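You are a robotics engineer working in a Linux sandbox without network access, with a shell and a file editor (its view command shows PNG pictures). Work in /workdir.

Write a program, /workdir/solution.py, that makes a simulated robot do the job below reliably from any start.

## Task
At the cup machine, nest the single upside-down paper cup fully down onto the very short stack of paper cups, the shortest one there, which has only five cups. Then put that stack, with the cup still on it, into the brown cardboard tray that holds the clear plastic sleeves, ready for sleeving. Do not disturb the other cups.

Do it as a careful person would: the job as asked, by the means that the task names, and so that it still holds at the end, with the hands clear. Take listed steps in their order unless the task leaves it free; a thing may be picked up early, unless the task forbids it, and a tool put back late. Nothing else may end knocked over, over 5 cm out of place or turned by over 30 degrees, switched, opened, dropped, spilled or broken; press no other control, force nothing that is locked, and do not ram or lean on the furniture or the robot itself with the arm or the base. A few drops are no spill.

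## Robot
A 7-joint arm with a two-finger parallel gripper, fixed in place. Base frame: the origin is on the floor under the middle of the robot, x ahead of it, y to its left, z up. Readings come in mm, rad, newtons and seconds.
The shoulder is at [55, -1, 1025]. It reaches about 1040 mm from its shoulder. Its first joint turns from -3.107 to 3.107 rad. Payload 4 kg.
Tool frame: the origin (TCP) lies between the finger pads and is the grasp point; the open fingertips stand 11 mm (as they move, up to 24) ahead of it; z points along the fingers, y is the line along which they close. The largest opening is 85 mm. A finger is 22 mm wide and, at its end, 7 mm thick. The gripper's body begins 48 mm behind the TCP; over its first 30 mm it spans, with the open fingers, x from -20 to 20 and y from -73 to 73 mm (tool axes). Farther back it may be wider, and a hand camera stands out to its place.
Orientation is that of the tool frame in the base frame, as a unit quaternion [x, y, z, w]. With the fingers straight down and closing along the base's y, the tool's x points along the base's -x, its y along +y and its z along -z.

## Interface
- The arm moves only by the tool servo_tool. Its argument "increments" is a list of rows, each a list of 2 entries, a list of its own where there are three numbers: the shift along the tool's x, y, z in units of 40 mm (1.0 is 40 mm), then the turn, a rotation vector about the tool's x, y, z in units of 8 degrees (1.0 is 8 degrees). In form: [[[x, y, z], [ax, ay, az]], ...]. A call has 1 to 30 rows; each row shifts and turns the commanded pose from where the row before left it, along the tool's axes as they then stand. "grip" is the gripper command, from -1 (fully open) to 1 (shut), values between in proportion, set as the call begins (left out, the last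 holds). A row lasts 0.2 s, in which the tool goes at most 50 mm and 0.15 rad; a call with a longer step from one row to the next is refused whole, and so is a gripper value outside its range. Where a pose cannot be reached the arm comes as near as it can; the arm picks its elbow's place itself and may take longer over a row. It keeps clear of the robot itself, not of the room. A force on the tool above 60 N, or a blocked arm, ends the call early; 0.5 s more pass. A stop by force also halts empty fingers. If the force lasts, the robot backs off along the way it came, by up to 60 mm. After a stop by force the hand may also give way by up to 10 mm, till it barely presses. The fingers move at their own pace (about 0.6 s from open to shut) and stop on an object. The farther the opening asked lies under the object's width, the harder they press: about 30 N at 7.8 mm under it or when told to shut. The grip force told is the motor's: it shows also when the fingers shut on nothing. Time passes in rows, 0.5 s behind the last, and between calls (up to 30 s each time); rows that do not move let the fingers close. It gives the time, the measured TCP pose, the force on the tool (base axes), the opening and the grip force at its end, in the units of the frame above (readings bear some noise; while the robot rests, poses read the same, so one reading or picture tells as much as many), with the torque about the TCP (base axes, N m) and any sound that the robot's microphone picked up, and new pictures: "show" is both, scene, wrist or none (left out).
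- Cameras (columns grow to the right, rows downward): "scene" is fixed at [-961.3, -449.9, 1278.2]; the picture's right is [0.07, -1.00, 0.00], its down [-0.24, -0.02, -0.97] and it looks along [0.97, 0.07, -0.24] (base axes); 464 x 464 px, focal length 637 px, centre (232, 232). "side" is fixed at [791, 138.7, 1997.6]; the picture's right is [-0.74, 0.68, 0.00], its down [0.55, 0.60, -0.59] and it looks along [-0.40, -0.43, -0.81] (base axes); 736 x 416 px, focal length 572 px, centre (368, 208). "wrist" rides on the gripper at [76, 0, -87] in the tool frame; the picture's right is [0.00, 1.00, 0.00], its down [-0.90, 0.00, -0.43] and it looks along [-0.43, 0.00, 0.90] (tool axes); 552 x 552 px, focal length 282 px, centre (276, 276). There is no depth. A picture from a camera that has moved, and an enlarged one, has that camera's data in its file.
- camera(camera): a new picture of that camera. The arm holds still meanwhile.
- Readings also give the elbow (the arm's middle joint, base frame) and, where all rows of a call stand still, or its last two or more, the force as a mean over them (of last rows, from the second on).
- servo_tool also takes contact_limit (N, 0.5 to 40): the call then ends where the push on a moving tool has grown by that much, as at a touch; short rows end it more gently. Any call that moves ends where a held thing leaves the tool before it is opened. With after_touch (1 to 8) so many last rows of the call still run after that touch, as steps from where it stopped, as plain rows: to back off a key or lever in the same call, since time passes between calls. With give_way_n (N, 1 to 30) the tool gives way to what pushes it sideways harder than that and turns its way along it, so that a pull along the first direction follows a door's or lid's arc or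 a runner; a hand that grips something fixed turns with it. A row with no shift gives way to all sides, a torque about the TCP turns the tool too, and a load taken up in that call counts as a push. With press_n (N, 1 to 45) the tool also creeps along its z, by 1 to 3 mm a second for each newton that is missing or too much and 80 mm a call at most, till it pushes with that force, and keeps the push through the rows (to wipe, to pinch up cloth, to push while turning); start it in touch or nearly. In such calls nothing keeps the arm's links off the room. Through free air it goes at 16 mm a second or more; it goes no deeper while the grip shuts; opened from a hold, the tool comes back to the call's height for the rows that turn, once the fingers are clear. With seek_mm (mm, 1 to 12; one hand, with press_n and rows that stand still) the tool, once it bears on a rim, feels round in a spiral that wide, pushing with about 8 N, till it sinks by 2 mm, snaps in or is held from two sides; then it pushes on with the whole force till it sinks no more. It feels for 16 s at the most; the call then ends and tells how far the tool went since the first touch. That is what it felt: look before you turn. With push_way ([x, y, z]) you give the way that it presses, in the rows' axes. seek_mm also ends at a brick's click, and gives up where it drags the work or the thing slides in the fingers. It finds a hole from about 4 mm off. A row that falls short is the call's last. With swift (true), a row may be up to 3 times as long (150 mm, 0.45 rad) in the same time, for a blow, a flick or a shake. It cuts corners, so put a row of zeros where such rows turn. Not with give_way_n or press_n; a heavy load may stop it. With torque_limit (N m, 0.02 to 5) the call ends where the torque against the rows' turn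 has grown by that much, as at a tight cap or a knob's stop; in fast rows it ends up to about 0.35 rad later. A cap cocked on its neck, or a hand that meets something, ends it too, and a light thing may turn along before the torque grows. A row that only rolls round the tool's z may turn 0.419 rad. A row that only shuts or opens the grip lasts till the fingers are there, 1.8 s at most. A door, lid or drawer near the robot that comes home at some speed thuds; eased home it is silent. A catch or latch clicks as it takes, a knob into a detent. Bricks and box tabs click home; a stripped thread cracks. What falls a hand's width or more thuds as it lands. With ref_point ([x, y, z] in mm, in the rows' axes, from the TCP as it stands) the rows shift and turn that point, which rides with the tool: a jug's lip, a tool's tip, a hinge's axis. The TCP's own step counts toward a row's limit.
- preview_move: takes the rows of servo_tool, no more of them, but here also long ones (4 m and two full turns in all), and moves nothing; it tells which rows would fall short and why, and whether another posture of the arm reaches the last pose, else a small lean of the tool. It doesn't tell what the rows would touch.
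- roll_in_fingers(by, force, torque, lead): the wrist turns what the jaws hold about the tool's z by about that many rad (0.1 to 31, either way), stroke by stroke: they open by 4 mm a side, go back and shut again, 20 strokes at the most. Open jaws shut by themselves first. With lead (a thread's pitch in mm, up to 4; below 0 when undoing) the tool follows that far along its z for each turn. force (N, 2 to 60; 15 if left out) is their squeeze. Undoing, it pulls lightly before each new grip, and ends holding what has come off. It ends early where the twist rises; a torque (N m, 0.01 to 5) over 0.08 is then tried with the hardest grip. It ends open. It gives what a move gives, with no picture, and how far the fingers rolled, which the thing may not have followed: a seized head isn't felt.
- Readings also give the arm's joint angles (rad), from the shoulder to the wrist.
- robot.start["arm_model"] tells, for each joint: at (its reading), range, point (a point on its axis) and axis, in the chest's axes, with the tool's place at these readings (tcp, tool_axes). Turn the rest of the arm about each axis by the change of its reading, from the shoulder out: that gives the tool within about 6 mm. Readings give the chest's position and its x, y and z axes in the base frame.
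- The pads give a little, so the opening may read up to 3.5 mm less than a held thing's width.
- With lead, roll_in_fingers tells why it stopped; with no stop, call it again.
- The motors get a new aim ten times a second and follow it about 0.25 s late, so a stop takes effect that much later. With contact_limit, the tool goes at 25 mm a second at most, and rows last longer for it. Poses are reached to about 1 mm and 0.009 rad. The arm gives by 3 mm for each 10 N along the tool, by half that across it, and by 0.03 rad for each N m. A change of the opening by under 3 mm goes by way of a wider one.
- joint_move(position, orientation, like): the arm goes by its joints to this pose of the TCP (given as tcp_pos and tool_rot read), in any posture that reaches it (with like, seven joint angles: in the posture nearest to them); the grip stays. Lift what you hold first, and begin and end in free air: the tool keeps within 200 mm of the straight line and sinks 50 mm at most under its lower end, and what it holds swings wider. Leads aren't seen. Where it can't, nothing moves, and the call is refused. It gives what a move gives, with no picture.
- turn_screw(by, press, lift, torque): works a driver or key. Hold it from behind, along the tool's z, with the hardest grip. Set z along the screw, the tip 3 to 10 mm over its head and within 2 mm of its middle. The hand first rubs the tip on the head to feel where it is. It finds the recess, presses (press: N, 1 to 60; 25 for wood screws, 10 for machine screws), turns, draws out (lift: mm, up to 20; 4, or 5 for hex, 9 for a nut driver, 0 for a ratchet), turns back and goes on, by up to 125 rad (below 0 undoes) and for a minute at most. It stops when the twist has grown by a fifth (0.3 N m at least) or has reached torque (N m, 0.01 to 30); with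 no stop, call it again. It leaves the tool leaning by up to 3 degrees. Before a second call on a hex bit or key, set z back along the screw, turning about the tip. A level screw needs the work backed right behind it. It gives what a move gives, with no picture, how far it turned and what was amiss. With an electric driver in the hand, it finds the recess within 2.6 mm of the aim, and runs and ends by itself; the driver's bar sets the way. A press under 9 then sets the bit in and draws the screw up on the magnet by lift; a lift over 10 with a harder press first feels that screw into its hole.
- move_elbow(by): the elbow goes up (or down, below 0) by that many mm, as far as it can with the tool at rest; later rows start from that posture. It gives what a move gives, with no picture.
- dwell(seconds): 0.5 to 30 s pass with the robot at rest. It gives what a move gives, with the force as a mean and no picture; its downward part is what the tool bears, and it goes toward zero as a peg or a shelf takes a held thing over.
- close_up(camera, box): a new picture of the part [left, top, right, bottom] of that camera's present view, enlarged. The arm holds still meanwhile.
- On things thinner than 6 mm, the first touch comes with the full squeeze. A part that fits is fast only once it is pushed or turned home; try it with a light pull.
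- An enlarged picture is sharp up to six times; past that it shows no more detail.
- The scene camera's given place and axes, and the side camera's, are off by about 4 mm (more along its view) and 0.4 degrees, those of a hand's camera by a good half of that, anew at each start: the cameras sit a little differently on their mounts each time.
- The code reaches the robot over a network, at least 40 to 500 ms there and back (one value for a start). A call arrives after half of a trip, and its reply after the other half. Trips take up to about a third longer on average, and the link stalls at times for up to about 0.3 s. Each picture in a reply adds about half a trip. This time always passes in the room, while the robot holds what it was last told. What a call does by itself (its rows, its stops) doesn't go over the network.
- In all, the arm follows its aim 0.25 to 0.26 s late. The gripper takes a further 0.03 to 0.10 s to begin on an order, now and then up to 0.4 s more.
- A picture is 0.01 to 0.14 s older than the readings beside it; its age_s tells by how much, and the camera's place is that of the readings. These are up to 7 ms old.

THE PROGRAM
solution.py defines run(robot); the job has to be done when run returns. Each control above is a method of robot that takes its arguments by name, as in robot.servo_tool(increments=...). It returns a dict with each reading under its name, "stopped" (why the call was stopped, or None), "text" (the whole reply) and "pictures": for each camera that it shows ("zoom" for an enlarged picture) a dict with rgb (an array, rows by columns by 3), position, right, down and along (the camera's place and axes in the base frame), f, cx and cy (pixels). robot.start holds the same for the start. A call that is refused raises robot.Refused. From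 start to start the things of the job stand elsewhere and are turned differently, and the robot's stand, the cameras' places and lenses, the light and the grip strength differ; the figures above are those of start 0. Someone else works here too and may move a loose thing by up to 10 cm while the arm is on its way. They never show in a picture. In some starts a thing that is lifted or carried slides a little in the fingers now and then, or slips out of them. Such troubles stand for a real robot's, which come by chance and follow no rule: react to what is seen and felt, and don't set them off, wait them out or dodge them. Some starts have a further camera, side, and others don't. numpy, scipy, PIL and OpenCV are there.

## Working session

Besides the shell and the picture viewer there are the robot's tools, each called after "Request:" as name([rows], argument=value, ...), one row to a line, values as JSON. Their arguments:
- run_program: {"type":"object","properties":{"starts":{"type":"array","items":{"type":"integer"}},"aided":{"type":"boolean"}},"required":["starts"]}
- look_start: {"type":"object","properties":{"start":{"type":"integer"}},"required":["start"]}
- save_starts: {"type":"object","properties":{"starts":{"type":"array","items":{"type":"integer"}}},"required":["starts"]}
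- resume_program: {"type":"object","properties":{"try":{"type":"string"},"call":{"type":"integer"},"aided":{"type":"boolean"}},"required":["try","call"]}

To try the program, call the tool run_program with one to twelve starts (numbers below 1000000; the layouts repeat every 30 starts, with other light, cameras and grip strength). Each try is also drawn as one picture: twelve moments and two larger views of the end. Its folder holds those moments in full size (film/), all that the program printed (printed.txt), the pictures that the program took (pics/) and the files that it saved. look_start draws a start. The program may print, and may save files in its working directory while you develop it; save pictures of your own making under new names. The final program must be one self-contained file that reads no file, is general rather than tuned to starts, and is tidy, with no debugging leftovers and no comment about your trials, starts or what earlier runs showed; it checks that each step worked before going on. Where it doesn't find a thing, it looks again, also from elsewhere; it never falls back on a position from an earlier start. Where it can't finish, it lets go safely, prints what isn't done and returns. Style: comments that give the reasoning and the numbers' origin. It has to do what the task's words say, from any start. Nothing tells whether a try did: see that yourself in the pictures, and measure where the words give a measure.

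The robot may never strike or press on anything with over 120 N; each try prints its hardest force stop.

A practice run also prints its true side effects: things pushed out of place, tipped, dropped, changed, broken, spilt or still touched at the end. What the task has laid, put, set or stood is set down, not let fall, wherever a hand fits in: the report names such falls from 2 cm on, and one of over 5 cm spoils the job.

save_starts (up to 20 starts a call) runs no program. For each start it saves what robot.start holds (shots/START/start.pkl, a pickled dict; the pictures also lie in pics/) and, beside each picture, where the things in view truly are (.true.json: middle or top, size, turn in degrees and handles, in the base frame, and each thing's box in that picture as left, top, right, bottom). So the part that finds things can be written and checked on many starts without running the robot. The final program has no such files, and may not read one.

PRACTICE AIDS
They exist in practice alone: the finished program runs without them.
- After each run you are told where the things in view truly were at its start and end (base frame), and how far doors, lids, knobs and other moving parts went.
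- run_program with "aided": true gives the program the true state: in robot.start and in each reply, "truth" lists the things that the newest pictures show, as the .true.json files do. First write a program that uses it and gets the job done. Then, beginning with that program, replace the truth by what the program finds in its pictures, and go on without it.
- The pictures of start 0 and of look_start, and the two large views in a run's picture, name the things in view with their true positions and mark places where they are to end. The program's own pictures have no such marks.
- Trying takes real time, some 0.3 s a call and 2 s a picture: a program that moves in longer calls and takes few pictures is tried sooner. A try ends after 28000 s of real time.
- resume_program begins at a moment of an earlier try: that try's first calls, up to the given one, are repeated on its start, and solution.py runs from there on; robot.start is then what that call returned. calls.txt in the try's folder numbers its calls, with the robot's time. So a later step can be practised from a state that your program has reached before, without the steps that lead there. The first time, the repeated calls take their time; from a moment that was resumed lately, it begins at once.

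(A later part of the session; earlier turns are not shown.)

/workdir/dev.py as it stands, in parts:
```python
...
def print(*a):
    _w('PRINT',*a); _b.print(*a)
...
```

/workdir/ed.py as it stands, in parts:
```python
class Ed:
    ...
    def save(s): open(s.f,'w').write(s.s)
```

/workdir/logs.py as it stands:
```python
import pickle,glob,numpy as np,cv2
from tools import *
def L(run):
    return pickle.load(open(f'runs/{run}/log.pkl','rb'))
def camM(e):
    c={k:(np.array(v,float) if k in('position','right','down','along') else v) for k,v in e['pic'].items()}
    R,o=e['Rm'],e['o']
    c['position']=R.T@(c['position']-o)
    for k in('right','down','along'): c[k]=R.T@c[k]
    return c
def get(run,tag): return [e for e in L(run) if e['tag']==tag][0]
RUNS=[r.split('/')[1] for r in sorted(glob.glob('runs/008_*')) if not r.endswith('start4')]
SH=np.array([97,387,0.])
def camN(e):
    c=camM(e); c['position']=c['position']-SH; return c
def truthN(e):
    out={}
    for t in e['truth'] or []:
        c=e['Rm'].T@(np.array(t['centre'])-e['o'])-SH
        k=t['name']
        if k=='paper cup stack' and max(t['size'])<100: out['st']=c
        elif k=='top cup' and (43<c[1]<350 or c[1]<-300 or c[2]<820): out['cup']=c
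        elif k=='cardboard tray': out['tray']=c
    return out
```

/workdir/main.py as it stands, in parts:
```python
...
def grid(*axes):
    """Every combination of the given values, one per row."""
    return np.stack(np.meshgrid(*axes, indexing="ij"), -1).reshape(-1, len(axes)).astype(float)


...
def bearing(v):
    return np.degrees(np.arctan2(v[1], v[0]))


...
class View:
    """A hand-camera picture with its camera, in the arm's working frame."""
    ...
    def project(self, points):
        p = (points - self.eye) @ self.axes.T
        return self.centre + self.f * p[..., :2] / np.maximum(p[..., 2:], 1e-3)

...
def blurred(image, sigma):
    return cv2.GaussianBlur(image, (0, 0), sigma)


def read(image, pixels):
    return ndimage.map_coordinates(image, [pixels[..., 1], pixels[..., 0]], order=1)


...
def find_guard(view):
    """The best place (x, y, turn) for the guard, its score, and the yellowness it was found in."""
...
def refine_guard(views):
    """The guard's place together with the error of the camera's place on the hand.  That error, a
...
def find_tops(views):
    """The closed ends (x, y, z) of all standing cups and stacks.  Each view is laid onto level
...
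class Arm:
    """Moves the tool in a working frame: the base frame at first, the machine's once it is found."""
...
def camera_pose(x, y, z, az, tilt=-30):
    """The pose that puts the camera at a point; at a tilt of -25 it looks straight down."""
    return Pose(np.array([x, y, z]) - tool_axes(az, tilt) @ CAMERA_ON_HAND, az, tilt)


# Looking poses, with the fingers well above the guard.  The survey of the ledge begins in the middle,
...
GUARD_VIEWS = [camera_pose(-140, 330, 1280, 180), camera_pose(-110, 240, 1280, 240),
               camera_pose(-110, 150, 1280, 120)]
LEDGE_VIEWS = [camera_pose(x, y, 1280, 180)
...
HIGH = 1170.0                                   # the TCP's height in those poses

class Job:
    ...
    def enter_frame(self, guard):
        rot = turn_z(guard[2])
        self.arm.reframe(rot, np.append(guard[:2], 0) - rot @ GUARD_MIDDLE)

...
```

```bash
cd /workdir && cat dev.py dv.py t_tops.py; python - <<'E'
from PIL import Image
ims=[Image.open(f'runs/029_start110/pics/{n}_wrist.png') for n in ['014','018','020','023','031','034']]
import glob
print(sorted(glob.glob('runs/029_start110/pics/*wrist.png')))
W=Image.new('RGB',(552*3,552*2))
for i,im in enumerate(ims): W.paste(im,((i%3)*552,(i//3)*552))
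W.save('/tmp/a.png')
E
```

```text
# ===== dev wrapper =====
import pickle as _pk, builtins as _b, time as _t, traceback as _tb
_LOG=open('log.txt','w'); _V=[]; _S={}
def _w(*a):
    _LOG.write(' '.join(map(str,a))+'\n'); _LOG.flush()
def print(*a):
    _w('PRINT',*a); _b.print(*a)
def _f(x):
    if isinstance(x,(Cups,Hold,Pose)): return type(x).__name__+'('+','.join(_f(v) for v in x)+')'
    if isinstance(x,np.ndarray): return '['+' '.join('%.1f'%v for v in x.ravel())+']' if x.size<8 else '..'
    if isinstance(x,(float,np.floating)): return '%.2f'%x
    if isinstance(x,(tuple,list)): return '('+','.join(_f(v) for v in x)+')' if len(x)<8 else '<%d>'%len(x)
    if isinstance(x,(str,int,bool)) or x is None: return str(x)[:70]
    return '_'
def _truth(arm):
    s=''
    if 'R' not in _S: return s
    for t in arm.reply.get('truth') or []:
        c=(np.array(t['centre'])-_S['o'])@_S['R']
        k=None
        if t['name']=='paper cup stack' and max(t['size'])<100: k='st'
        if t['name']=='top cup' and (43<c[1]<350 or c[1]<-300 or c[2]<820): k='cup'
        if k: s+=f" | {k} {_f(c)} t{t['tilt']}"
    return s
def _wrapf(name):
    f=globals()[name]
    def g(*a,**k):
        t=_t.process_time(); r=f(*a,**k); _w('   ',name,_f(r),'%.1fs'%(_t.process_time()-t)); return r
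    globals()[name]=g
for _n in ('find_guard','refine_guard','find_tray','find_tops','fit_outline','find_lying'):
    if _n in globals(): _wrapf(_n)
def _wrapm(cls,name,before):
    f=getattr(cls,name)
    def g(s,*a,**k):
        if before: _w('==',name,*[_f(x) for x in a])
        r0=getattr(s,'reply',None); r=f(s,*a,**k)
        if name=='swing' and not r: _w('   swing REFUSED')
        if cls is Arm and s.reply is not r0:
            q=s.reply
            _w('  ',name,_f(s.measured()[0]),'az%.0f t%.0f'%(s.pose.az%360,s.pose.tilt),'op',q['opening'],q['gripper_force'],'T',q['time'],('q '+' '.join('%.1f'%v for v in q['joint angles'])+' e'+_f(((np.array(q['elbow'])-s.origin)@s.rot).round())) if name in('move','swing','raise_elbow') else '',(q['stopped'] or '')[:70],('#%d'%len(_V)+_truth(s)) if name=='look' else '')
            if name=='look':
                _V.append(dict(pic=dict(q['pictures']['wrist']),tcp_pos=q['tcp_pos'],tool_rot=q['tool_rot'],rot=s.rot,origin=s.origin,eye_shift=s.eye_shift,truth=q.get('truth'),S=dict(_S),hold=tuple(_S['job'].hold or ())))
                _V[-1]['S'].pop('job')
        return r
    setattr(cls,name,g)
for _n in ('move','grip','look','swing','raise_elbow'): _wrapm(Arm,_n,False)
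for _n in ('find_machine','survey','pick','nest','draw_forward','deliver','free_hand','release','lower','stand_up','set_aside','feel_for_cup','put_right','fallen'):
    if hasattr(Job,_n): _wrapm(Job,_n,True)
_init=Job.__init__
def _i(s,robot): _init(s,robot); _S['job']=s
Job.__init__=_i
_run=run
def run(robot):
    tr=[t for t in robot.start.get('truth') or [] if t['name']=='cardboard tray']
    if tr:
        _S['R']=turn_z(tr[0]['yaw']+90); _S['o']=np.array(tr[0]['centre'])*[1,1,0]+_S['R']@[97,387,0]
    try:
        _run(robot)
    except BaseException:
        _w(_tb.format_exc()); raise
    finally:
        a=_S['job'].arm
        if tr: _w('frame error at stack',_f((a.origin+a.rot@[40,85,0]-_S['o'])@_S['R']-[40,85,0]),'yaw %.2f'%bearing((_S['R'].T@a.rot)[:,0]))
        _w('FRAME',_f(a.origin),'%.2f'%bearing(a.rot[:,0]),_f(a.eye_shift))
        _pk.dump(_V,open('views.pkl','wb'))
import pickle,numpy as np,cv2,types,importlib
import main as m
from tools import sheet
from scipy.spatial.transform import Rotation
def raw(run): return pickle.load(open(f'runs/{run}/views.pkl','rb'))
def view(e,frame=None):
    f=frame or e
    a=m.Arm(types.SimpleNamespace(start=e)); a.rot,a.origin,a.eye_shift=f['rot'],f['origin'],f['eye_shift']
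    return m.View(e['pic'],a)
def views(run): return [view(e) for e in raw(run)]
def bgr(v): return v.rgb[:,:,::-1].astype(np.uint8).copy()
def draw(v,foot,axis,h,im=None):
    im=bgr(v) if im is None else im
    for pts,out,along,seen,br in m.outline(np.array(foot,float)[None],np.array(axis,float)[None],np.reshape(h,(-1,1,1)),v.eye):
        if np.all(seen):
            for u,w in v.project(pts)[0]: cv2.circle(im,(int(round(u)),int(round(w))),1,(0,255,0),-1)
    return im
from logs import *
from vis import *
import time
ims=[]
for r in ['008_start2','008_start13','008_start18']:
    V=[View(camN(get(r,t))) for t in ('v2','v3','v4')]
    t0=time.time(); T=cup_tops(V,0.15); print(r,time.time()-t0,len(T)); print(' '.join('(%d,%d,%d %.2f)'%tuple(t) for t in T))
    for v in V[1:]:
        im=cv2.resize(v.rgb[:420,:,::-1].astype(np.uint8),None,fx=1.6,fy=1.6)
        for t in T:
            a=np.linspace(0,6.28,20); P=t[:3]+19*np.stack([np.cos(a),np.sin(a),0*a],1)
            cv2.polylines(im,[((v.project(P)+.5)*1.6).astype(np.int32)],True,(0,255,0) if t[3]>0.3 else (0,0,255),1)
        ims.append(im)
sheet(ims,2)
['runs/029_start110/pics/000_wrist.png', 'runs/029_start110/pics/006_wrist.png', 'runs/029_start110/pics/008_wrist.png', 'runs/029_start110/pics/011_wrist.png', 'runs/029_start110/pics/014_wrist.png', 'runs/029_start110/pics/018_wrist.png', 'runs/029_start110/pics/020_wrist.png', 'runs/029_start110/pics/023_wrist.png', 'runs/029_start110/pics/031_wrist.png', 'runs/029_start110/pics/034_wrist.png', 'runs/029_start110/pics/036_wrist.png', 'runs/029_start110/pics/039_wrist.png', 'runs/029_start110/pics/041_wrist.png', 'runs/029_start110/pics/050_wrist.png', 'runs/029_start110/pics/053_wrist.png', 'runs/029_start110/pics/055_wrist.png', 'runs/029_start110/pics/058_wrist.png',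 'runs/029_start110/pics/061_wrist.png', 'runs/029_start110/pics/071_wrist.png', 'runs/029_start110/pics/073_wrist.png', 'runs/029_start110/pics/076_wrist.png', 'runs/029_start110/pics/079_wrist.png', 'runs/029_start110/pics/081_wrist.png', 'runs/029_start110/pics/090_wrist.png', 'runs/029_start110/pics/092_wrist.png', 'runs/029_start110/pics/094_wrist.png', 'runs/029_start110/pics/097_wrist.png', 'runs/029_start110/pics/099_wrist.png']
```

```bash
cd /workdir && python - <<'E'
from PIL import Image
ims=[Image.open(f'runs/029_start110/pics/{n}_wrist.png') for n in ['020','023','031','034','036','039']]
W=Image.new('RGB',(552*3,552*2))
for i,im in enumerate(ims): W.paste(im,((i%3)*552,(i//3)*552))
W.save('/tmp/a.png')
E
cat runs/029_start110/pics/020_wrist.json
```

```text
{"position": [452.7, -199.8, 1279.9], "right": [0.2699, -0.9628, -0.0019], "down": [-0.9598, -0.2689, -0.0809], "along": [0.0774, 0.0236, -0.9968], "f": 282.1, "cx": 276.0, "cy": 276.0, "age_s": 0.041}
```

View /tmp/a.png

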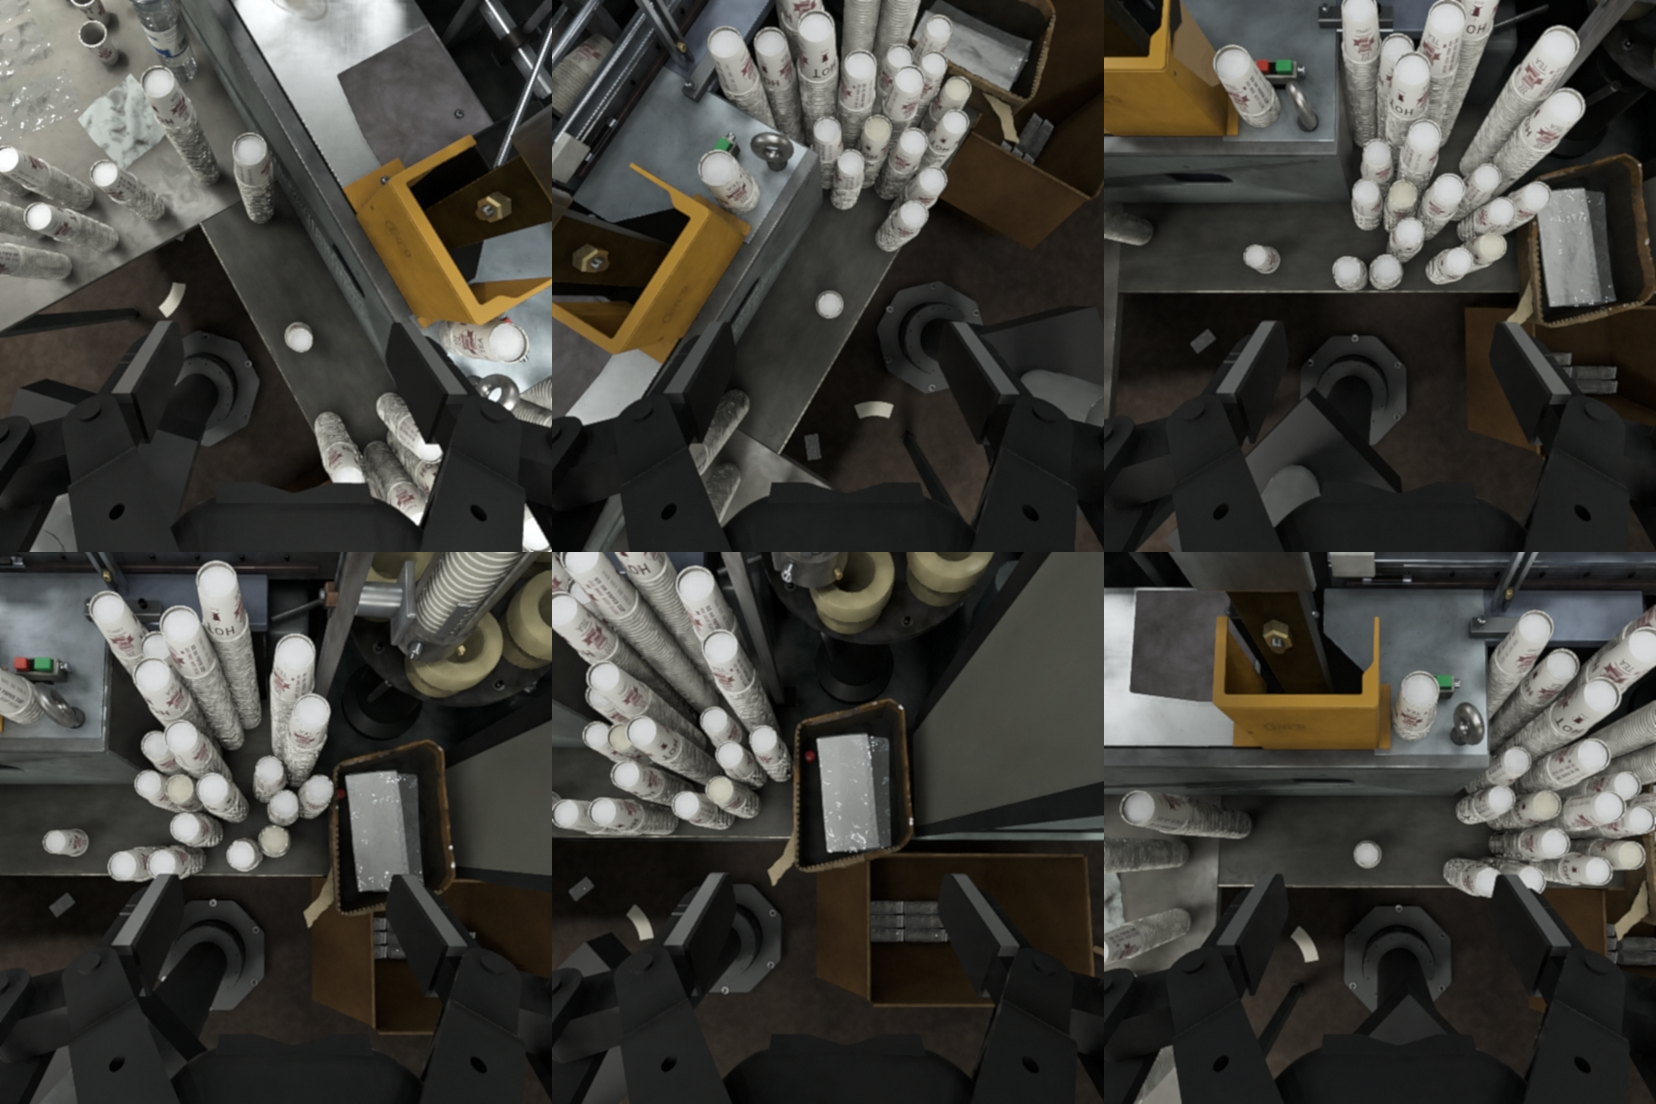

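```bash
cd /workdir && cat > rp.py <<'E'
# rebuild views from a run folder's pics (no dev wrapper needed)
import json,glob,types,numpy as np,main as m
from PIL import Image
from scipy.spatial.transform import Rotation
C=np.array([[0,1,0],[-0.9026,0,-0.4305],[-0.4305,0,0.9026]])
def ent(p):
    j=json.load(open(p[:-4]+'.json')); j['rgb']=np.array(Image.open(p).convert('RGB'))
    A=np.array([j['right'],j['down'],j['along']])
    R=Rotation.from_matrix(A.T@C); tcp=np.array(j['position'])-R.apply(m.CAMERA_ON_HAND)
    return dict(pic=j,tcp_pos=tcp,tool_rot=R.as_quat())
def load(run):
    ps=sorted(glob.glob(f'runs/{run}/pics/*_wrist.png'))[1:]
    E=[ent(p) for p in ps]
    arm=m.Arm(types.SimpleNamespace(start=E[0])); job=m.Job.__new__(m.Job); job.arm=arm
    def V(e): arm.reply=e; return m.View(e['pic'],arm)
    # first guard view = first one with the camera at 1280 and steep
    k=next(i for i,e in enumerate(E) if abs(e['pic']['position'][2]-1280)<12 and e['pic']['along'][2]<-0.98)
    place,val,_=m.find_guard(V(E[k-1])); job.enter_frame(place)
    place,arm.eye_shift=m.refine_guard([V(e) for e in E[k:k+3]]); job.enter_frame(place)
    return [V(e) for e in E[k+3:]],arm
if __name__=='__main__':
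    import sys
    Vs,arm=load(sys.argv[1]); print(arm.origin,m.bearing(arm.rot[:,0]),arm.eye_shift)
    print((np.array([471,-417,970])-arm.origin)@arm.rot)
    for s in range(0,len(Vs),5):
        print([v.eye.round() for v in Vs[s:s+5]])
        print([t.astype(int).tolist() for t in m.find_tops(Vs[s:s+5])])
E
python rp.py 029_start110
```

```text
[ 363.41913274 -442.79703648    0.        ] -44.90570178922855 [-2. -4.  4.]
[ 57.98504367  94.21711523 970.        ]
[array([-181.,  -55., 1276.]), array([-121., -215., 1276.]), array([-191., -365., 1276.]), array([-101.,  135., 1276.]), array([-140.,  335., 1276.])]
[[-128, -166, 880], [-108, 156, 800], [-12, -206, 890], [-92, -96, 900], [-58, -228, 880], [-38, -274, 890], [-142, -14, 900], [-30, -36, 885], [70, -234, 1010], [-140, -64, 895], [20, -252, 990], [-48, -142, 940], [-108, -214, 885], [138, -34, 985], [6, -108, 960], [52, -90, 1000], [-40, -86, 900], [18, -52, 900], [94, -122, 1015]]
[array([-201.,  -40., 1276.]), array([-141., -200., 1276.]), array([-211., -350., 1276.]), array([-121.,  150., 1276.]), array([-161.,  350., 1276.])]
[[-92, -96, 900], [-128, -166, 880], [-142, -64, 900], [-142, -10, 890], [-110, 156, 800], [-12, -206, 890], [-38, -274, 890], [-28, -36, 885], [70, -234, 1010], [20, -252, 990], [-108, -214, 885], [-46, -140, 935], [-58, -228, 880], [6, -108, 960], [52, -90, 1000], [18, -52, 900], [-42, -88, 900], [138, -34, 985]]
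[array([-221.,  -24., 1277.]), array([-161., -185., 1276.]), array([-232., -335., 1276.]), array([-141.,  165., 1276.]), array([-180.,  365., 1276.])]
[[-128, -168, 880], [-142, -12, 895], [-142, -64, 895], [-36, -276, 890], [-12, -206, 890], [-92, -96, 900], [-108, 156, 800], [-56, -230, 880], [6, -108, 960], [-30, -36, 885], [20, -254, 990], [18, -52, 900], [-50, -138, 940], [52, -90, 1000], [-42, -86, 900], [-108, -214, 880], [68, -234, 1010], [138, -34, 985]]
[array([-181.,  -55., 1276.]), array([-121., -214., 1276.]), array([-190., -366., 1276.]), array([-101.,  134., 1276.]), array([-140.,  335., 1276.])]
[[-128, -166, 880], [-12, -206, 890], [-108, 156, 800], [-92, -96, 900], [-142, -10, 895], [-58, -228, 880], [-30, -36, 880], [70, -234, 1010], [-38, -274, 890], [20, -252, 990], [-50, -138, 940], [-140, -64, 895], [-108, -214, 885], [6, -108, 960], [52, -90, 1000], [138, -34, 985], [94, -122, 1015], [18, -52, 900], [-40, -86, 900]]
```

```bash
cd /workdir && cat > t_tv.py <<'E'
import numpy as np,cv2,main as m
from scipy import signal
def pervotes(views,xs,ys,zs):
    dx, dy = np.mgrid[-24:25:2, -24:25:2]
    ring = np.exp(-0.5 * ((np.hypot(dx, dy) - m.BASE_RADIUS) / 1.2) ** 2)
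    ring /= ring.sum() * m.BASE_RADIUS
    inside = np.hypot(dx, dy) < 12
    kernels = np.array([ring * dx, ring * dy, -1.0 * inside / inside.sum()], np.float32)
    whites = [m.blurred(view.white, 0.8) for view in views]
    corners = m.grid((0, len(xs) - 1), (0, len(ys) - 1)).astype(np.float32)
    out=[]
    for z in zs:
        each=[]
        for view, white in zip(views, whites):
            pixels = view.project(m.grid(xs[[0, -1]], ys[[0, -1]], [z])).astype(np.float32)
            warp = cv2.getPerspectiveTransform(pixels, corners[:, ::-1].copy())
            gx, gy = np.gradient(cv2.warpPerspective(white, warp, (len(ys), len(xs))))
            steep = np.sqrt(gx * gx + gy * gy)
            slopes = np.array([gx, gy, steep]) / (steep + 0.05)
            each.append(signal.fftconvolve(slopes, kernels, "same", axes=(1, 2)).sum(0))
        out.append(each)
    return np.array(out)
if __name__=='__main__':
    import rp
    Vs,arm=rp.load('029_start110')
    xs,ys,zs=np.arange(10,110,2),np.arange(44,144,2),np.arange(990,1025,5)
    ims=[]
    for s in range(0,20,5):
        P=pervotes(Vs[s:s+5],xs,ys,zs)
        v=np.sort(P,1)[:,-3:-1].mean(1); k,i,j=np.unravel_index(v.argmax(),v.shape)
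        print(xs[i],ys[j],zs[k],v.max().round(2),P[k,:,i,j].round(2), 'per-view max',P[3,:,18:32,18:32].max((1,2)).round(2))
        if s in(0,5):
          for w in Vs[s:s+5]:
            u=w.project(np.array([58,94,1006.])); 
            im=cv2.getRectSubPix(w.rgb[:,:,::-1].copy(),(110,110),tuple(map(float,np.clip(u,0,551)))); ims.append(cv2.resize(im,(330,330),interpolation=cv2.INTER_CUBIC))
    cv2.imwrite('/tmp/a.png',np.vstack([np.hstack(ims[:5]),np.hstack(ims[5:])]))
E
python t_tv.py
```

```text
60 94 1000 0.21 [ 0.42  0.    0.    0.42 -0.01] per-view max [0.43 0.   0.   0.45 0.12]
56 94 1005 0.19 [ 0.38 -0.15  0.    0.4  -0.16] per-view max [0.42 0.02 0.   0.44 0.16]
60 94 1000 0.2 [ 0.4  -0.08  0.    0.42 -0.05] per-view max [ 0.41 -0.01  0.    0.45 -0.04]
60 94 1000 0.21 [ 0.42  0.    0.    0.42 -0.02] per-view max [0.42 0.   0.   0.46 0.1 ][ WARN:0@11.564] global loadsave.cpp:1063 imwrite_ Unsupported depth image for selected encoder is fallbacked to CV_8U.
```

View /tmp/a.png

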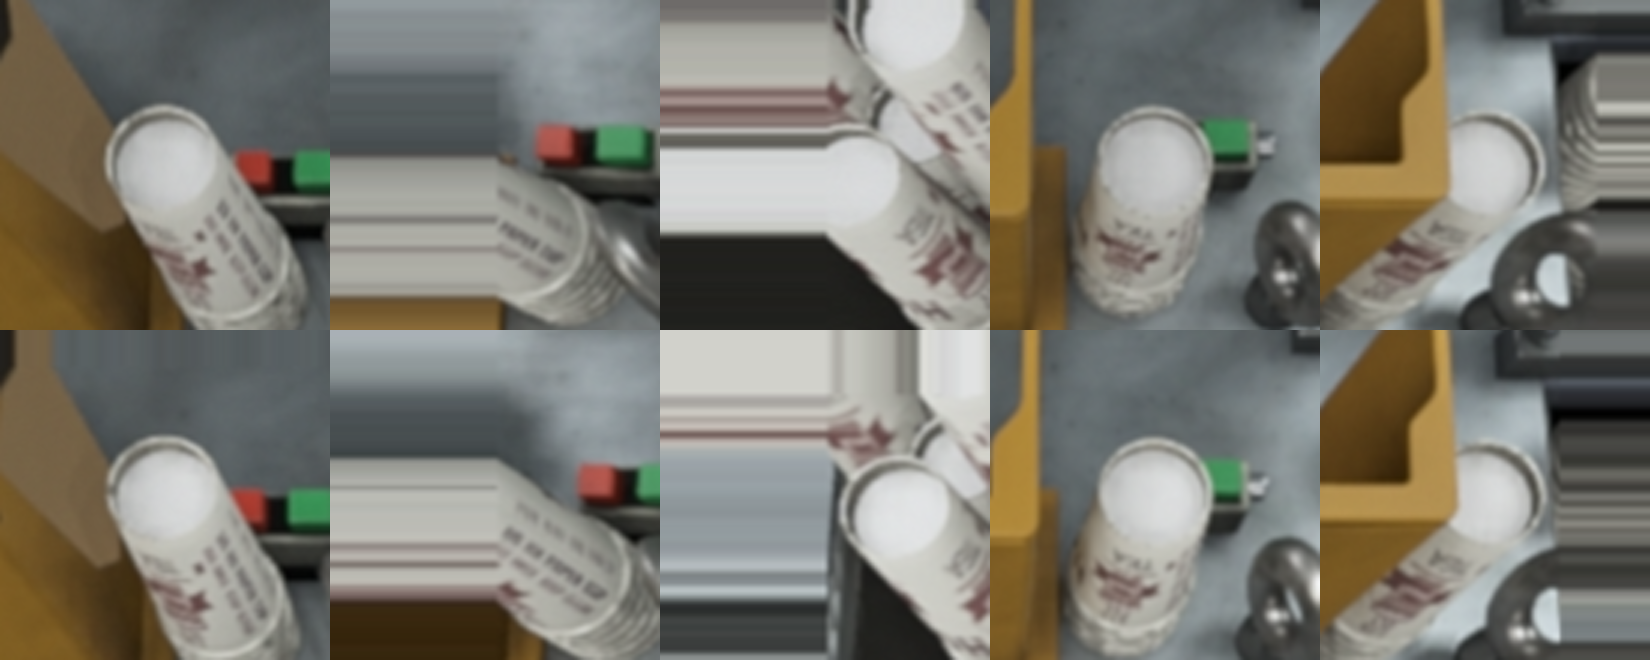

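```bash
cd /workdir && python - <<'E'
s=open('main.py').read()
old=s[s.index("# Looking poses, with the fingers well above the guard."):s.index("HIGH = 1170.0")]
new='''# Looking poses, with the fingers well above the guard.  The survey of the ledge begins in the middle,
# where there is most room for a change of posture; its third pose is over the tray's end.  A top
# needs three views: those on the deck show from y = -60, at the picture's edge, to y = 240, beyond
# which the guard hides them, so four poses lie in that range.
GUARD_VIEWS = [camera_pose(-140, 330, 1280, 180), camera_pose(-110, 240, 1280, 240),
               camera_pose(-110, 150, 1280, 120)]
LEDGE_VIEWS = [camera_pose(x, y, 1280, 180)
               for x, y in ((-180, -60), (-120, -220), (-190, -370), (-110, 20), (-100, 130), (-150, 230))]
'''
s=s.replace(old,new); open('main.py','w').write(s)
E
cp main.py solution.py; cp main.py main_v030.py; diff main_v029.py main.py
```

```text
686c686,688
< # where there is most room for a change of posture; its third pose is over the tray's end.
---
> # where there is most room for a change of posture; its third pose is over the tray's end.  A top
> # needs three views: those on the deck show from y = -60, at the picture's edge, to y = 240, beyond
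> # which the guard hides them, so four poses lie in that range.
690c692
<                for x, y in ((-180, -60), (-120, -220), (-190, -370), (-100, 130), (-140, 330))]
---
>                for x, y in ((-180, -60), (-120, -220), (-190, -370), (-110, 20), (-100, 130), (-150, 230))]
```

Request:
run_program(starts=[110,120,121,122,123,124])

```text
start 110: the program ran to its end; ended at 228 s after 91 calls; force stops 0; side effects: none; picture: runs/030_start110/film.png
truly, at the start (base frame, mm): paper cup stack middle [471.0, -417.0, 970.0], turned 117.0 degrees; cardboard tray middle [22.0, -648.0, 784.0], turned -135.0 degrees; top cup middle [153.0, -470.0, 859.0], turned 134.0 degrees; top cup middle [136.0, -518.0, 859.0], turned 174.0 degrees; top cup middle [217.0, -389.0, 876.0], turned -105.0 degrees; paper cup stack middle [153.0, -470.0, 815.0], turned 134.0 degrees; top cup middle [230.0, -507.0, 918.0], turned -80.0 degrees; paper cup stack middle [135.0, -518.0, 815.0], turned 174.0 degrees; top cup middle [230.0, -446.0, 880.0], turned -135.0 degrees; top cup middle [253.0, -349.0, 872.0], turned 61.0 degrees; paper cup stack middle [219.0, -388.0, 823.0], turned -105.0 degrees; top cup middle [200.0, -637.0, 968.0], turned 119.0 degrees; paper cup stack middle [230.0, -508.0, 865.0], turned -80.0 degrees; paper cup stack middle [163.0, -564.0, 819.0], turned 55.0 degrees; paper cup stack middle [231.0, -445.0, 825.0], turned -135.0 degrees; paper cup stack middle [200.0, -637.0, 916.0], turned 119.0 degrees
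truly, at the end (base frame, mm): paper cup stack middle [22.0, -665.0, 797.0], turned 125.0 degrees; cardboard tray middle [21.0, -647.0, 784.0], turned -135.0 degrees; top cup middle [603.0, -122.0, 947.0], turned 85.0 degrees; paper cup stack middle [603.0, -122.0, 895.0], turned 85.0 degrees; top cup middle [646.0, -5.0, 956.0], turned -106.0 degrees; paper cup stack middle [646.0, -4.0, 903.0], turned -106.0 degrees; top cup middle [552.0, 78.0, 876.0], turned -160.0 degrees; top cup middle [253.0, -349.0, 872.0], turned 61.0 degrees; deck stop button middle [492.0, -451.0, 955.0], slid to -0.0 (shut 0.0, open 3.0); deck start button middle [474.0, -469.0, 955.0], slid to -0.0 (shut 0.0, open 3.0); paper cup stack middle [604.0, -122.0, 809.0], turned 85.0 degrees; counted cup stack middle [552.0, 78.0, 823.0], turned -160.0 degrees; top cup middle [217.0, -389.0, 876.0], turned -105.0 degrees; paper cup stack middle [255.0, -349.0, 821.0], turned 61.0 degrees; paper cup stack middle [647.0, -4.0, 813.0], turned -106.0 degrees
truly, parts that move: deck start button slides from 0 (shut) to 3 (open) mm: -0 at the start, -0 to -0 on the way, -0 at the end; deck stop button slides from 0 (shut) to 3 (open) mm: -0 at the start, -0 to -0 on the way, -0 at the end; mould carousel turns from 0 (shut) to 360 (open) degrees: 0 at the start, 0 to 0 on the way, 0 at the end
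Done: the cup is nested on the short stack, and the stack stands in the tray.

start 120: the program ran to its end; ended at 196 s after 85 calls; force stops 0; side effects: none; picture: runs/030_start120/film.png
truly, at the start (base frame, mm): paper cup stack middle [569.0, -389.0, 970.0], turned 37.0 degrees; cardboard tray middle [128.0, -612.0, 784.0], turned -135.0 degrees; top cup middle [359.0, -314.0, 872.0], turned 61.0 degrees; top cup middle [709.0, -87.0, 947.0], turned 85.0 degrees; top cup middle [576.0, 180.0, 876.0], turned 66.0 degrees; top cup middle [502.0, 247.0, 876.0], turned -135.0 degrees; top cup middle [323.0, -353.0, 876.0], turned -105.0 degrees; top cup middle [658.0, 113.0, 876.0], turned -160.0 degrees; paper cup stack middle [710.0, -87.0, 895.0], turned 85.0 degrees; paper cup stack middle [361.0, -314.0, 821.0], turned 61.0 degrees; top cup middle [752.0, 30.0, 956.0], turned -106.0 degrees; top cup middle [502.0, -219.0, 775.0], turned -135.0 degrees; counted cup stack middle [576.0, 180.0, 823.0], turned 66.0 degrees; counted cup stack middle [502.0, 247.0, 823.0], turned -135.0 degrees; paper cup stack middle [325.0, -353.0, 823.0], turned -105.0 degrees; counted cup stack middle [658.0, 113.0, 823.0], turned -160.0 degrees
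truly, at the end (base frame, mm): paper cup stack middle [131.0, -629.0, 797.0], turned 46.0 degrees; cardboard tray middle [128.0, -612.0, 784.0], turned -135.0 degrees; top cup middle [709.0, -87.0, 947.0], turned 85.0 degrees; paper cup stack middle [710.0, -87.0, 895.0], turned 85.0 degrees; top cup middle [752.0, 30.0, 956.0], turned -106.0 degrees; paper cup stack middle [752.0, 31.0, 903.0], turned -106.0 degrees; top cup middle [658.0, 113.0, 876.0], turned -160.0 degrees; top cup middle [359.0, -314.0, 872.0], turned 61.0 degrees; deck stop button middle [598.0, -416.0, 955.0], slid to -0.0 (shut 0.0, open 3.0); deck start button middle [580.0, -434.0, 955.0], slid to -0.0 (shut 0.0, open 3.0); top cup middle [576.0, 180.0, 876.0], turned 66.0 degrees; paper cup stack middle [710.0, -87.0, 809.0], turned 85.0 degrees; top cup middle [323.0, -353.0, 876.0], turned -105.0 degrees; counted cup stack middle [658.0, 113.0, 823.0], turned -160.0 degrees; paper cup stack middle [361.0, -314.0, 821.0], turned 61.0 degrees; counted cup stack middle [576.0, 180.0, 823.0], turned 66.0 degrees
truly, parts that move: deck stop button slides from 0 (shut) to 3 (open) mm: -0 at the start, -0 to -0 on the way, -0 at the end; deck start button slides from 0 (shut) to 3 (open) mm: -0 at the start, -0 to -0 on the way, -0 at the end; mould carousel turns from 0 (shut) to 360 (open) degrees: 0 at the start, 0 to 0 on the way, 0 at the end
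Done: the cup is nested on the short stack, and the stack stands in the tray.

start 121: the program ran to its end; ended at 189 s after 84 calls; force stops 0; side effects: none; picture: runs/030_start121/film.png
truly, at the start (base frame, mm): paper cup stack middle [517.0, -394.0, 970.0], turned 27.0 degrees; cardboard tray middle [93.0, -648.0, 784.0], turned -135.0 degrees; top cup middle [324.0, -349.0, 872.0], turned 61.0 degrees; top cup middle [288.0, -389.0, 876.0], turned -105.0 degrees; paper cup stack middle [326.0, -349.0, 821.0], turned 61.0 degrees; top cup middle [301.0, -446.0, 880.0], turned -135.0 degrees; paper cup stack middle [289.0, -388.0, 823.0], turned -105.0 degrees; top cup middle [301.0, -507.0, 918.0], turned -80.0 degrees; top cup middle [363.0, -524.0, 939.0], turned 15.0 degrees; top cup middle [343.0, -476.0, 880.0], turned 135.0 degrees; top cup middle [410.0, -546.0, 977.0], turned -168.0 degrees; deck start button middle [544.0, -469.0, 955.0], slid to -0.0 (shut 0.0, open 3.0); top cup middle [674.0, -123.0, 947.0], turned 85.0 degrees; top cup middle [224.0, -470.0, 859.0], turned 134.0 degrees; paper cup stack middle [302.0, -445.0, 825.0], turned -135.0 degrees; top cup middle [467.0, -255.0, 775.0], turned -135.0 degrees
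truly, at the end (base frame, mm): paper cup stack middle [94.0, -663.0, 797.0], turned 37.0 degrees; cardboard tray middle [93.0, -648.0, 784.0], turned -135.0 degrees; top cup middle [674.0, -123.0, 947.0], turned 85.0 degrees; paper cup stack middle [674.0, -123.0, 895.0], turned 85.0 degrees; top cup middle [716.0, -5.0, 956.0], turned -106.0 degrees; paper cup stack middle [717.0, -5.0, 903.0], turned -106.0 degrees; top cup middle [622.0, 78.0, 876.0], turned -160.0 degrees; top cup middle [324.0, -349.0, 872.0], turned 61.0 degrees; deck stop button middle [563.0, -451.0, 955.0], slid to -0.0 (shut 0.0, open 3.0); deck start button middle [544.0, -469.0, 955.0], slid to -0.0 (shut 0.0, open 3.0); top cup middle [541.0, 145.0, 876.0], turned 66.0 degrees; paper cup stack middle [674.0, -122.0, 809.0], turned 85.0 degrees; top cup middle [288.0, -389.0, 876.0], turned -105.0 degrees; paper cup stack middle [326.0, -349.0, 821.0], turned 61.0 degrees; counted cup stack middle [622.0, 78.0, 823.0], turned -160.0 degrees; counted cup stack middle [541.0, 145.0, 823.0], turned 66.0 degrees
truly, parts that move: deck start button slides from 0 (shut) to 3 (open) mm: -0 at the start, -0 to -0 on the way, -0 at the end; deck stop button slides from 0 (shut) to 3 (open) mm: -0 at the start, -0 to -0 on the way, -0 at the end; mould carousel turns from 0 (shut) to 360 (open) degrees: 0 at the start, 0 to 0 on the way, 0 at the end
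Done: the cup is nested on the short stack, and the stack stands in the tray.

start 122: the program ran to its end; ended at 195 s after 86 calls; force stops 0; side effects: none; picture: runs/030_start122/film.png
truly, at the start (base frame, mm): paper cup stack middle [675.0, 71.0, 970.0], turned -160.0 degrees; cardboard tray middle [524.0, -392.0, 784.0], turned -90.0 degrees; top cup middle [491.0, -174.0, 859.0], turned 179.0 degrees; top cup middle [512.0, -221.0, 859.0], turned -141.0 degrees; top cup middle [478.0, -72.0, 876.0], turned -60.0 degrees; paper cup stack middle [490.0, -174.0, 815.0], turned 179.0 degrees; paper cup stack middle [512.0, -222.0, 815.0], turned -141.0 degrees; top cup middle [571.0, -146.0, 918.0], turned -35.0 degrees; top cup middle [528.0, -103.0, 880.0], turned -90.0 degrees; main switch middle [454.0, -600.0, 1310.0], turned to 90.0 degrees (shut 0.0, open 90.0); top cup middle [642.0, -259.0, 968.0], turned 164.0 degrees; paper cup stack middle [479.0, -70.0, 823.0], turned -60.0 degrees; top cup middle [476.0, -18.0, 872.0], turned 106.0 degrees; paper cup stack middle [572.0, -147.0, 865.0], turned -35.0 degrees; paper cup stack middle [564.0, -234.0, 819.0], turned 100.0 degrees; paper cup stack middle [529.0, -102.0, 825.0], turned -90.0 degrees
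truly, at the end (base frame, mm): paper cup stack middle [538.0, -404.0, 797.0], turned -149.0 degrees; cardboard tray middle [524.0, -392.0, 784.0], turned -90.0 degrees; top cup middle [563.0, 390.0, 947.0], turned 130.0 degrees; paper cup stack middle [563.0, 390.0, 895.0], turned 130.0 degrees; top cup middle [510.0, 503.0, 956.0], turned -61.0 degrees; paper cup stack middle [510.0, 503.0, 903.0], turned -61.0 degrees; top cup middle [385.0, 495.0, 876.0], turned -115.0 degrees; top cup middle [476.0, -18.0, 872.0], turned 106.0 degrees; deck stop button middle [717.0, 79.0, 955.0], slid to -0.0 (shut 0.0, open 3.0); deck start button middle [717.0, 53.0, 955.0], slid to -0.0 (shut 0.0, open 3.0); paper cup stack middle [563.0, 390.0, 809.0], turned 130.0 degrees; top cup middle [478.0, -72.0, 876.0], turned -60.0 degrees; counted cup stack middle [385.0, 495.0, 823.0], turned -115.0 degrees; paper cup stack middle [477.0, -16.0, 821.0], turned 106.0 degrees; counted cup stack middle [280.0, 485.0, 823.0], turned 111.0 degrees; paper cup stack middle [510.0, 504.0, 813.0], turned -61.0 degrees
truly, parts that move: main switch turns from 0 (shut) to 90 (open) degrees: 90 at the start, 90 to 90 on the way, 90 at the end; deck start button slides from 0 (shut) to 3 (open) mm: -0 at the start, -0 to -0 on the way, -0 at the end; deck stop button slides from 0 (shut) to 3 (open) mm: -0 at the start, -0 to -0 on the way, -0 at the end; heater switch turns from 0 (shut) to 60 (open) degrees: 0 at the start, 0 to 0 on the way, 0 at the end; green start button slides from 0 (shut) to 4 (open) mm: -0 at the start, -0 to -0 on the way, -0 at the end; red stop button slides from 0 (shut) to 4 (open) mm: -0 at the start, -0 to -0 on the way, -0 at the end; mould carousel turns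 from 0 (shut) to 360 (open) degrees: 0 at the start, 0 to 0 on the way, 0 at the end
Done: the cup is nested on the short stack, and the stack stands in the tray.

start 123: the program ran to its end; ended at 228 s after 85 calls; force stops 0; side effects: none; picture: runs/030_start123/film.png
truly, at the start (base frame, mm): paper cup stack middle [660.0, 138.0, 970.0], turned -66.0 degrees; cardboard tray middle [524.0, -342.0, 784.0], turned -90.0 degrees; top cup middle [476.0, 32.0, 872.0], turned 106.0 degrees; top cup middle [478.0, -22.0, 876.0], turned -60.0 degrees; deck start button middle [717.0, 103.0, 955.0], slid to -0.0 (shut 0.0, open 3.0); top cup middle [676.0, -46.0, 977.0], turned -123.0 degrees; top cup middle [528.0, -53.0, 880.0], turned -90.0 degrees; top cup middle [627.0, -64.0, 939.0], turned 60.0 degrees; paper cup stack middle [477.0, 34.0, 821.0], turned 106.0 degrees; top cup middle [579.0, -44.0, 880.0], turned 180.0 degrees; top cup middle [571.0, -96.0, 918.0], turned -35.0 degrees; paper cup stack middle [479.0, -20.0, 823.0], turned -60.0 degrees; top cup middle [563.0, 440.0, 947.0], turned 130.0 degrees; paper cup stack middle [676.0, -46.0, 924.0], turned -123.0 degrees; top cup middle [715.0, -79.0, 993.0], turned 137.0 degrees; paper cup stack middle [627.0, -65.0, 886.0], turned 60.0 degrees
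truly, at the end (base frame, mm): paper cup stack middle [537.0, -352.0, 797.0], turned -57.0 degrees; cardboard tray middle [524.0, -342.0, 784.0], turned -90.0 degrees; top cup middle [563.0, 440.0, 947.0], turned 130.0 degrees; paper cup stack middle [563.0, 440.0, 895.0], turned 130.0 degrees; top cup middle [510.0, 553.0, 956.0], turned -61.0 degrees; paper cup stack middle [510.0, 553.0, 903.0], turned -61.0 degrees; top cup middle [385.0, 545.0, 876.0], turned -115.0 degrees; top cup middle [476.0, 32.0, 872.0], turned 106.0 degrees; deck stop button middle [717.0, 129.0, 955.0], slid to -0.0 (shut 0.0, open 3.0); deck start button middle [717.0, 103.0, 955.0], slid to -0.0 (shut 0.0, open 3.0); paper cup stack middle [563.0, 440.0, 809.0], turned 130.0 degrees; top cup middle [280.0, 535.0, 876.0], turned 111.0 degrees; counted cup stack middle [385.0, 545.0, 823.0], turned -115.0 degrees; top cup middle [478.0, -22.0, 876.0], turned -60.0 degrees; paper cup stack middle [477.0, 34.0, 821.0], turned 106.0 degrees; counted cup stack middle [280.0, 535.0, 823.0], turned 111.0 degrees
truly, parts that move: deck start button slides from 0 (shut) to 3 (open) mm: -0 at the start, -0 to -0 on the way, -0 at the end; deck stop button slides from 0 (shut) to 3 (open) mm: -0 at the start, -0 to -0 on the way, -0 at the end; mould carousel turns from 0 (shut) to 360 (open) degrees: 0 at the start, 0 to 0 on the way, 0 at the end
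Done: the cup is nested on the short stack, and the stack stands in the tray.

start 124: the program ran to its end; ended at 216 s after 90 calls; force stops 0; side effects: none; picture: runs/030_start124/film.png
truly, at the start (base frame, mm): paper cup stack middle [513.0, -404.0, 970.0], turned 39.0 degrees; cardboard tray middle [93.0, -648.0, 784.0], turned -135.0 degrees; top cup middle [288.0, -389.0, 876.0], turned -105.0 degrees; top cup middle [324.0, -349.0, 872.0], turned 61.0 degrees; top cup middle [301.0, -446.0, 880.0], turned -135.0 degrees; top cup middle [301.0, -507.0, 918.0], turned -80.0 degrees; top cup middle [224.0, -470.0, 859.0], turned 134.0 degrees; paper cup stack middle [289.0, -388.0, 823.0], turned -105.0 degrees; top cup middle [363.0, -524.0, 939.0], turned 15.0 degrees; top cup middle [343.0, -476.0, 880.0], turned 135.0 degrees; paper cup stack middle [326.0, -349.0, 821.0], turned 61.0 degrees; top cup middle [206.0, -518.0, 859.0], turned 174.0 degrees; paper cup stack middle [301.0, -508.0, 865.0], turned -80.0 degrees; paper cup stack middle [302.0, -445.0, 825.0], turned -135.0 degrees; paper cup stack middle [224.0, -470.0, 815.0], turned 134.0 degrees; top cup middle [410.0, -546.0, 977.0], turned -168.0 degrees
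truly, at the end (base frame, mm): paper cup stack middle [93.0, -666.0, 797.0], turned 49.0 degrees; cardboard tray middle [93.0, -648.0, 784.0], turned -135.0 degrees; top cup middle [674.0, -122.0, 947.0], turned 85.0 degrees; paper cup stack middle [674.0, -122.0, 895.0], turned 85.0 degrees; top cup middle [716.0, -5.0, 956.0], turned -106.0 degrees; paper cup stack middle [717.0, -4.0, 903.0], turned -106.0 degrees; top cup middle [622.0, 78.0, 876.0], turned -160.0 degrees; top cup middle [324.0, -349.0, 872.0], turned 61.0 degrees; deck stop button middle [563.0, -451.0, 955.0], slid to -0.0 (shut 0.0, open 3.0); deck start button middle [544.0, -469.0, 955.0], slid to -0.0 (shut 0.0, open 3.0); top cup middle [541.0, 145.0, 876.0], turned 66.0 degrees; paper cup stack middle [674.0, -122.0, 809.0], turned 85.0 degrees; top cup middle [288.0, -389.0, 876.0], turned -105.0 degrees; counted cup stack middle [622.0, 78.0, 823.0], turned -160.0 degrees; paper cup stack middle [326.0, -349.0, 821.0], turned 61.0 degrees; counted cup stack middle [541.0, 145.0, 823.0], turned 66.0 degrees
truly, parts that move: deck start button slides from 0 (shut) to 3 (open) mm: -0 at the start, -0 to -0 on the way, -0 at the end; deck stop button slides from 0 (shut) to 3 (open) mm: -0 at the start, -0 to -0 on the way, -0 at the end; main switch turns from 0 (shut) to 90 (open) degrees: 90 at the start, 90 to 90 on the way, 90 at the end; heater switch turns from 0 (shut) to 60 (open) degrees: 0 at the start, 0 to 0 on the way, 0 at the end; green start button slides from 0 (shut) to 4 (open) mm: -0 at the start, -0 to -0 on the way, -0 at the end; red stop button slides from 0 (shut) to 4 (open) mm: -0 at the start, -0 to -0 on the way, -0 at the end; mould carousel turns from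 0 (shut) to 360 (open) degrees: 0 at the start, 0 to 0 on the way, 0 at the end; speed dial turns from 0 (shut) to 180 (open) degrees: 90 at the start, 90 to 90 on the way, 90 at the end
Done: the cup is nested on the short stack, and the stack stands in the tray.
```

```bash
cd /workdir && cat > t_mg.py <<'E'
# vote margins of each survey in a run: true cup/stack, and best false candidate that could pass as cup or stack
import sys,numpy as np,main as m,rp,t_tv
from multiprocessing import Pool
def one(run):
    Vs,arm=rp.load(run); out=run
    idx=[i for i in range(len(Vs)-5) if all(abs(Vs[i+k].eye[2]-1280)<12 for k in range(6)) and Vs[i].eye[1]<0 and Vs[i+2].eye[1]<-300]
    xs, ys, zs = np.arange(-200, 200, 2), np.arange(-520, 460, 2), np.arange(785, 1045, 5)
    for i in idx:
        P=t_tv.pervotes(Vs[i:i+6],xs,ys,zs); v=np.sort(P,1)[:,-3:-1].mean(1); best,lev=v.max(0),v.argmax(0); T=[]
        while best.max()>0.15:
            a,b=np.unravel_index(best.argmax(),best.shape); T.append((xs[a],ys[b],zs[lev[a,b]],best[a,b]))
            best[np.hypot(xs[:,None]-xs[a],ys-ys[b])<38]=0
        s=''
        for x,y,z,q in T:
            h=z-(935 if x>0 and y>0 else 755)
            if 35<h<86 or (-5<y<360): s+=' (%d,%d,%d %.2f)'%(x,y,z,q)
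        out+='\n   n=%d'%sum(t[3]>0.22 for t in T)+s
    return out
if __name__=='__main__':
    with Pool(4) as p:
        for o in p.map(one,sys.argv[1:]): print(o)
E
nproc; python t_mg.py $(cd runs; ls -d 030_*)
```

```text
2
030_start110
   n=22 (-108,156,800 0.56) (56,92,1005 0.43) (40,330,945 0.17) (148,16,935 0.17)
   n=20 (-82,-400,830 0.40) (46,332,935 0.18) (50,66,960 0.17) (148,16,935 0.17)
030_start120
   n=22 (-110,156,800 0.59) (58,82,1000 0.52) (146,22,890 0.17)
   n=22 (-86,-396,830 0.43) (48,336,930 0.19) (52,66,955 0.18) (150,14,930 0.17)
030_start121
   n=22 (-110,158,795 0.52) (24,92,1000 0.40)
   n=22 (-88,-396,830 0.41) (46,334,935 0.21)
030_start122
   n=22 (-110,156,800 0.57) (56,76,1000 0.48) (42,330,945 0.17) (-106,-252,830 0.16)
   n=22 (-82,-398,830 0.43) (46,332,935 0.19) (150,14,930 0.17)
030_start123
   n=23 (-110,156,800 0.57) (40,94,1000 0.43) (146,16,935 0.16)
   n=22 (-84,-400,825 0.44) (48,336,930 0.19) (146,16,935 0.16)
030_start124
   n=22 (-110,156,800 0.53) (28,82,1000 0.44) (146,14,935 0.15) (-10,10,885 0.15)
   n=22 (-90,-398,835 0.35) (46,332,935 0.21)
```

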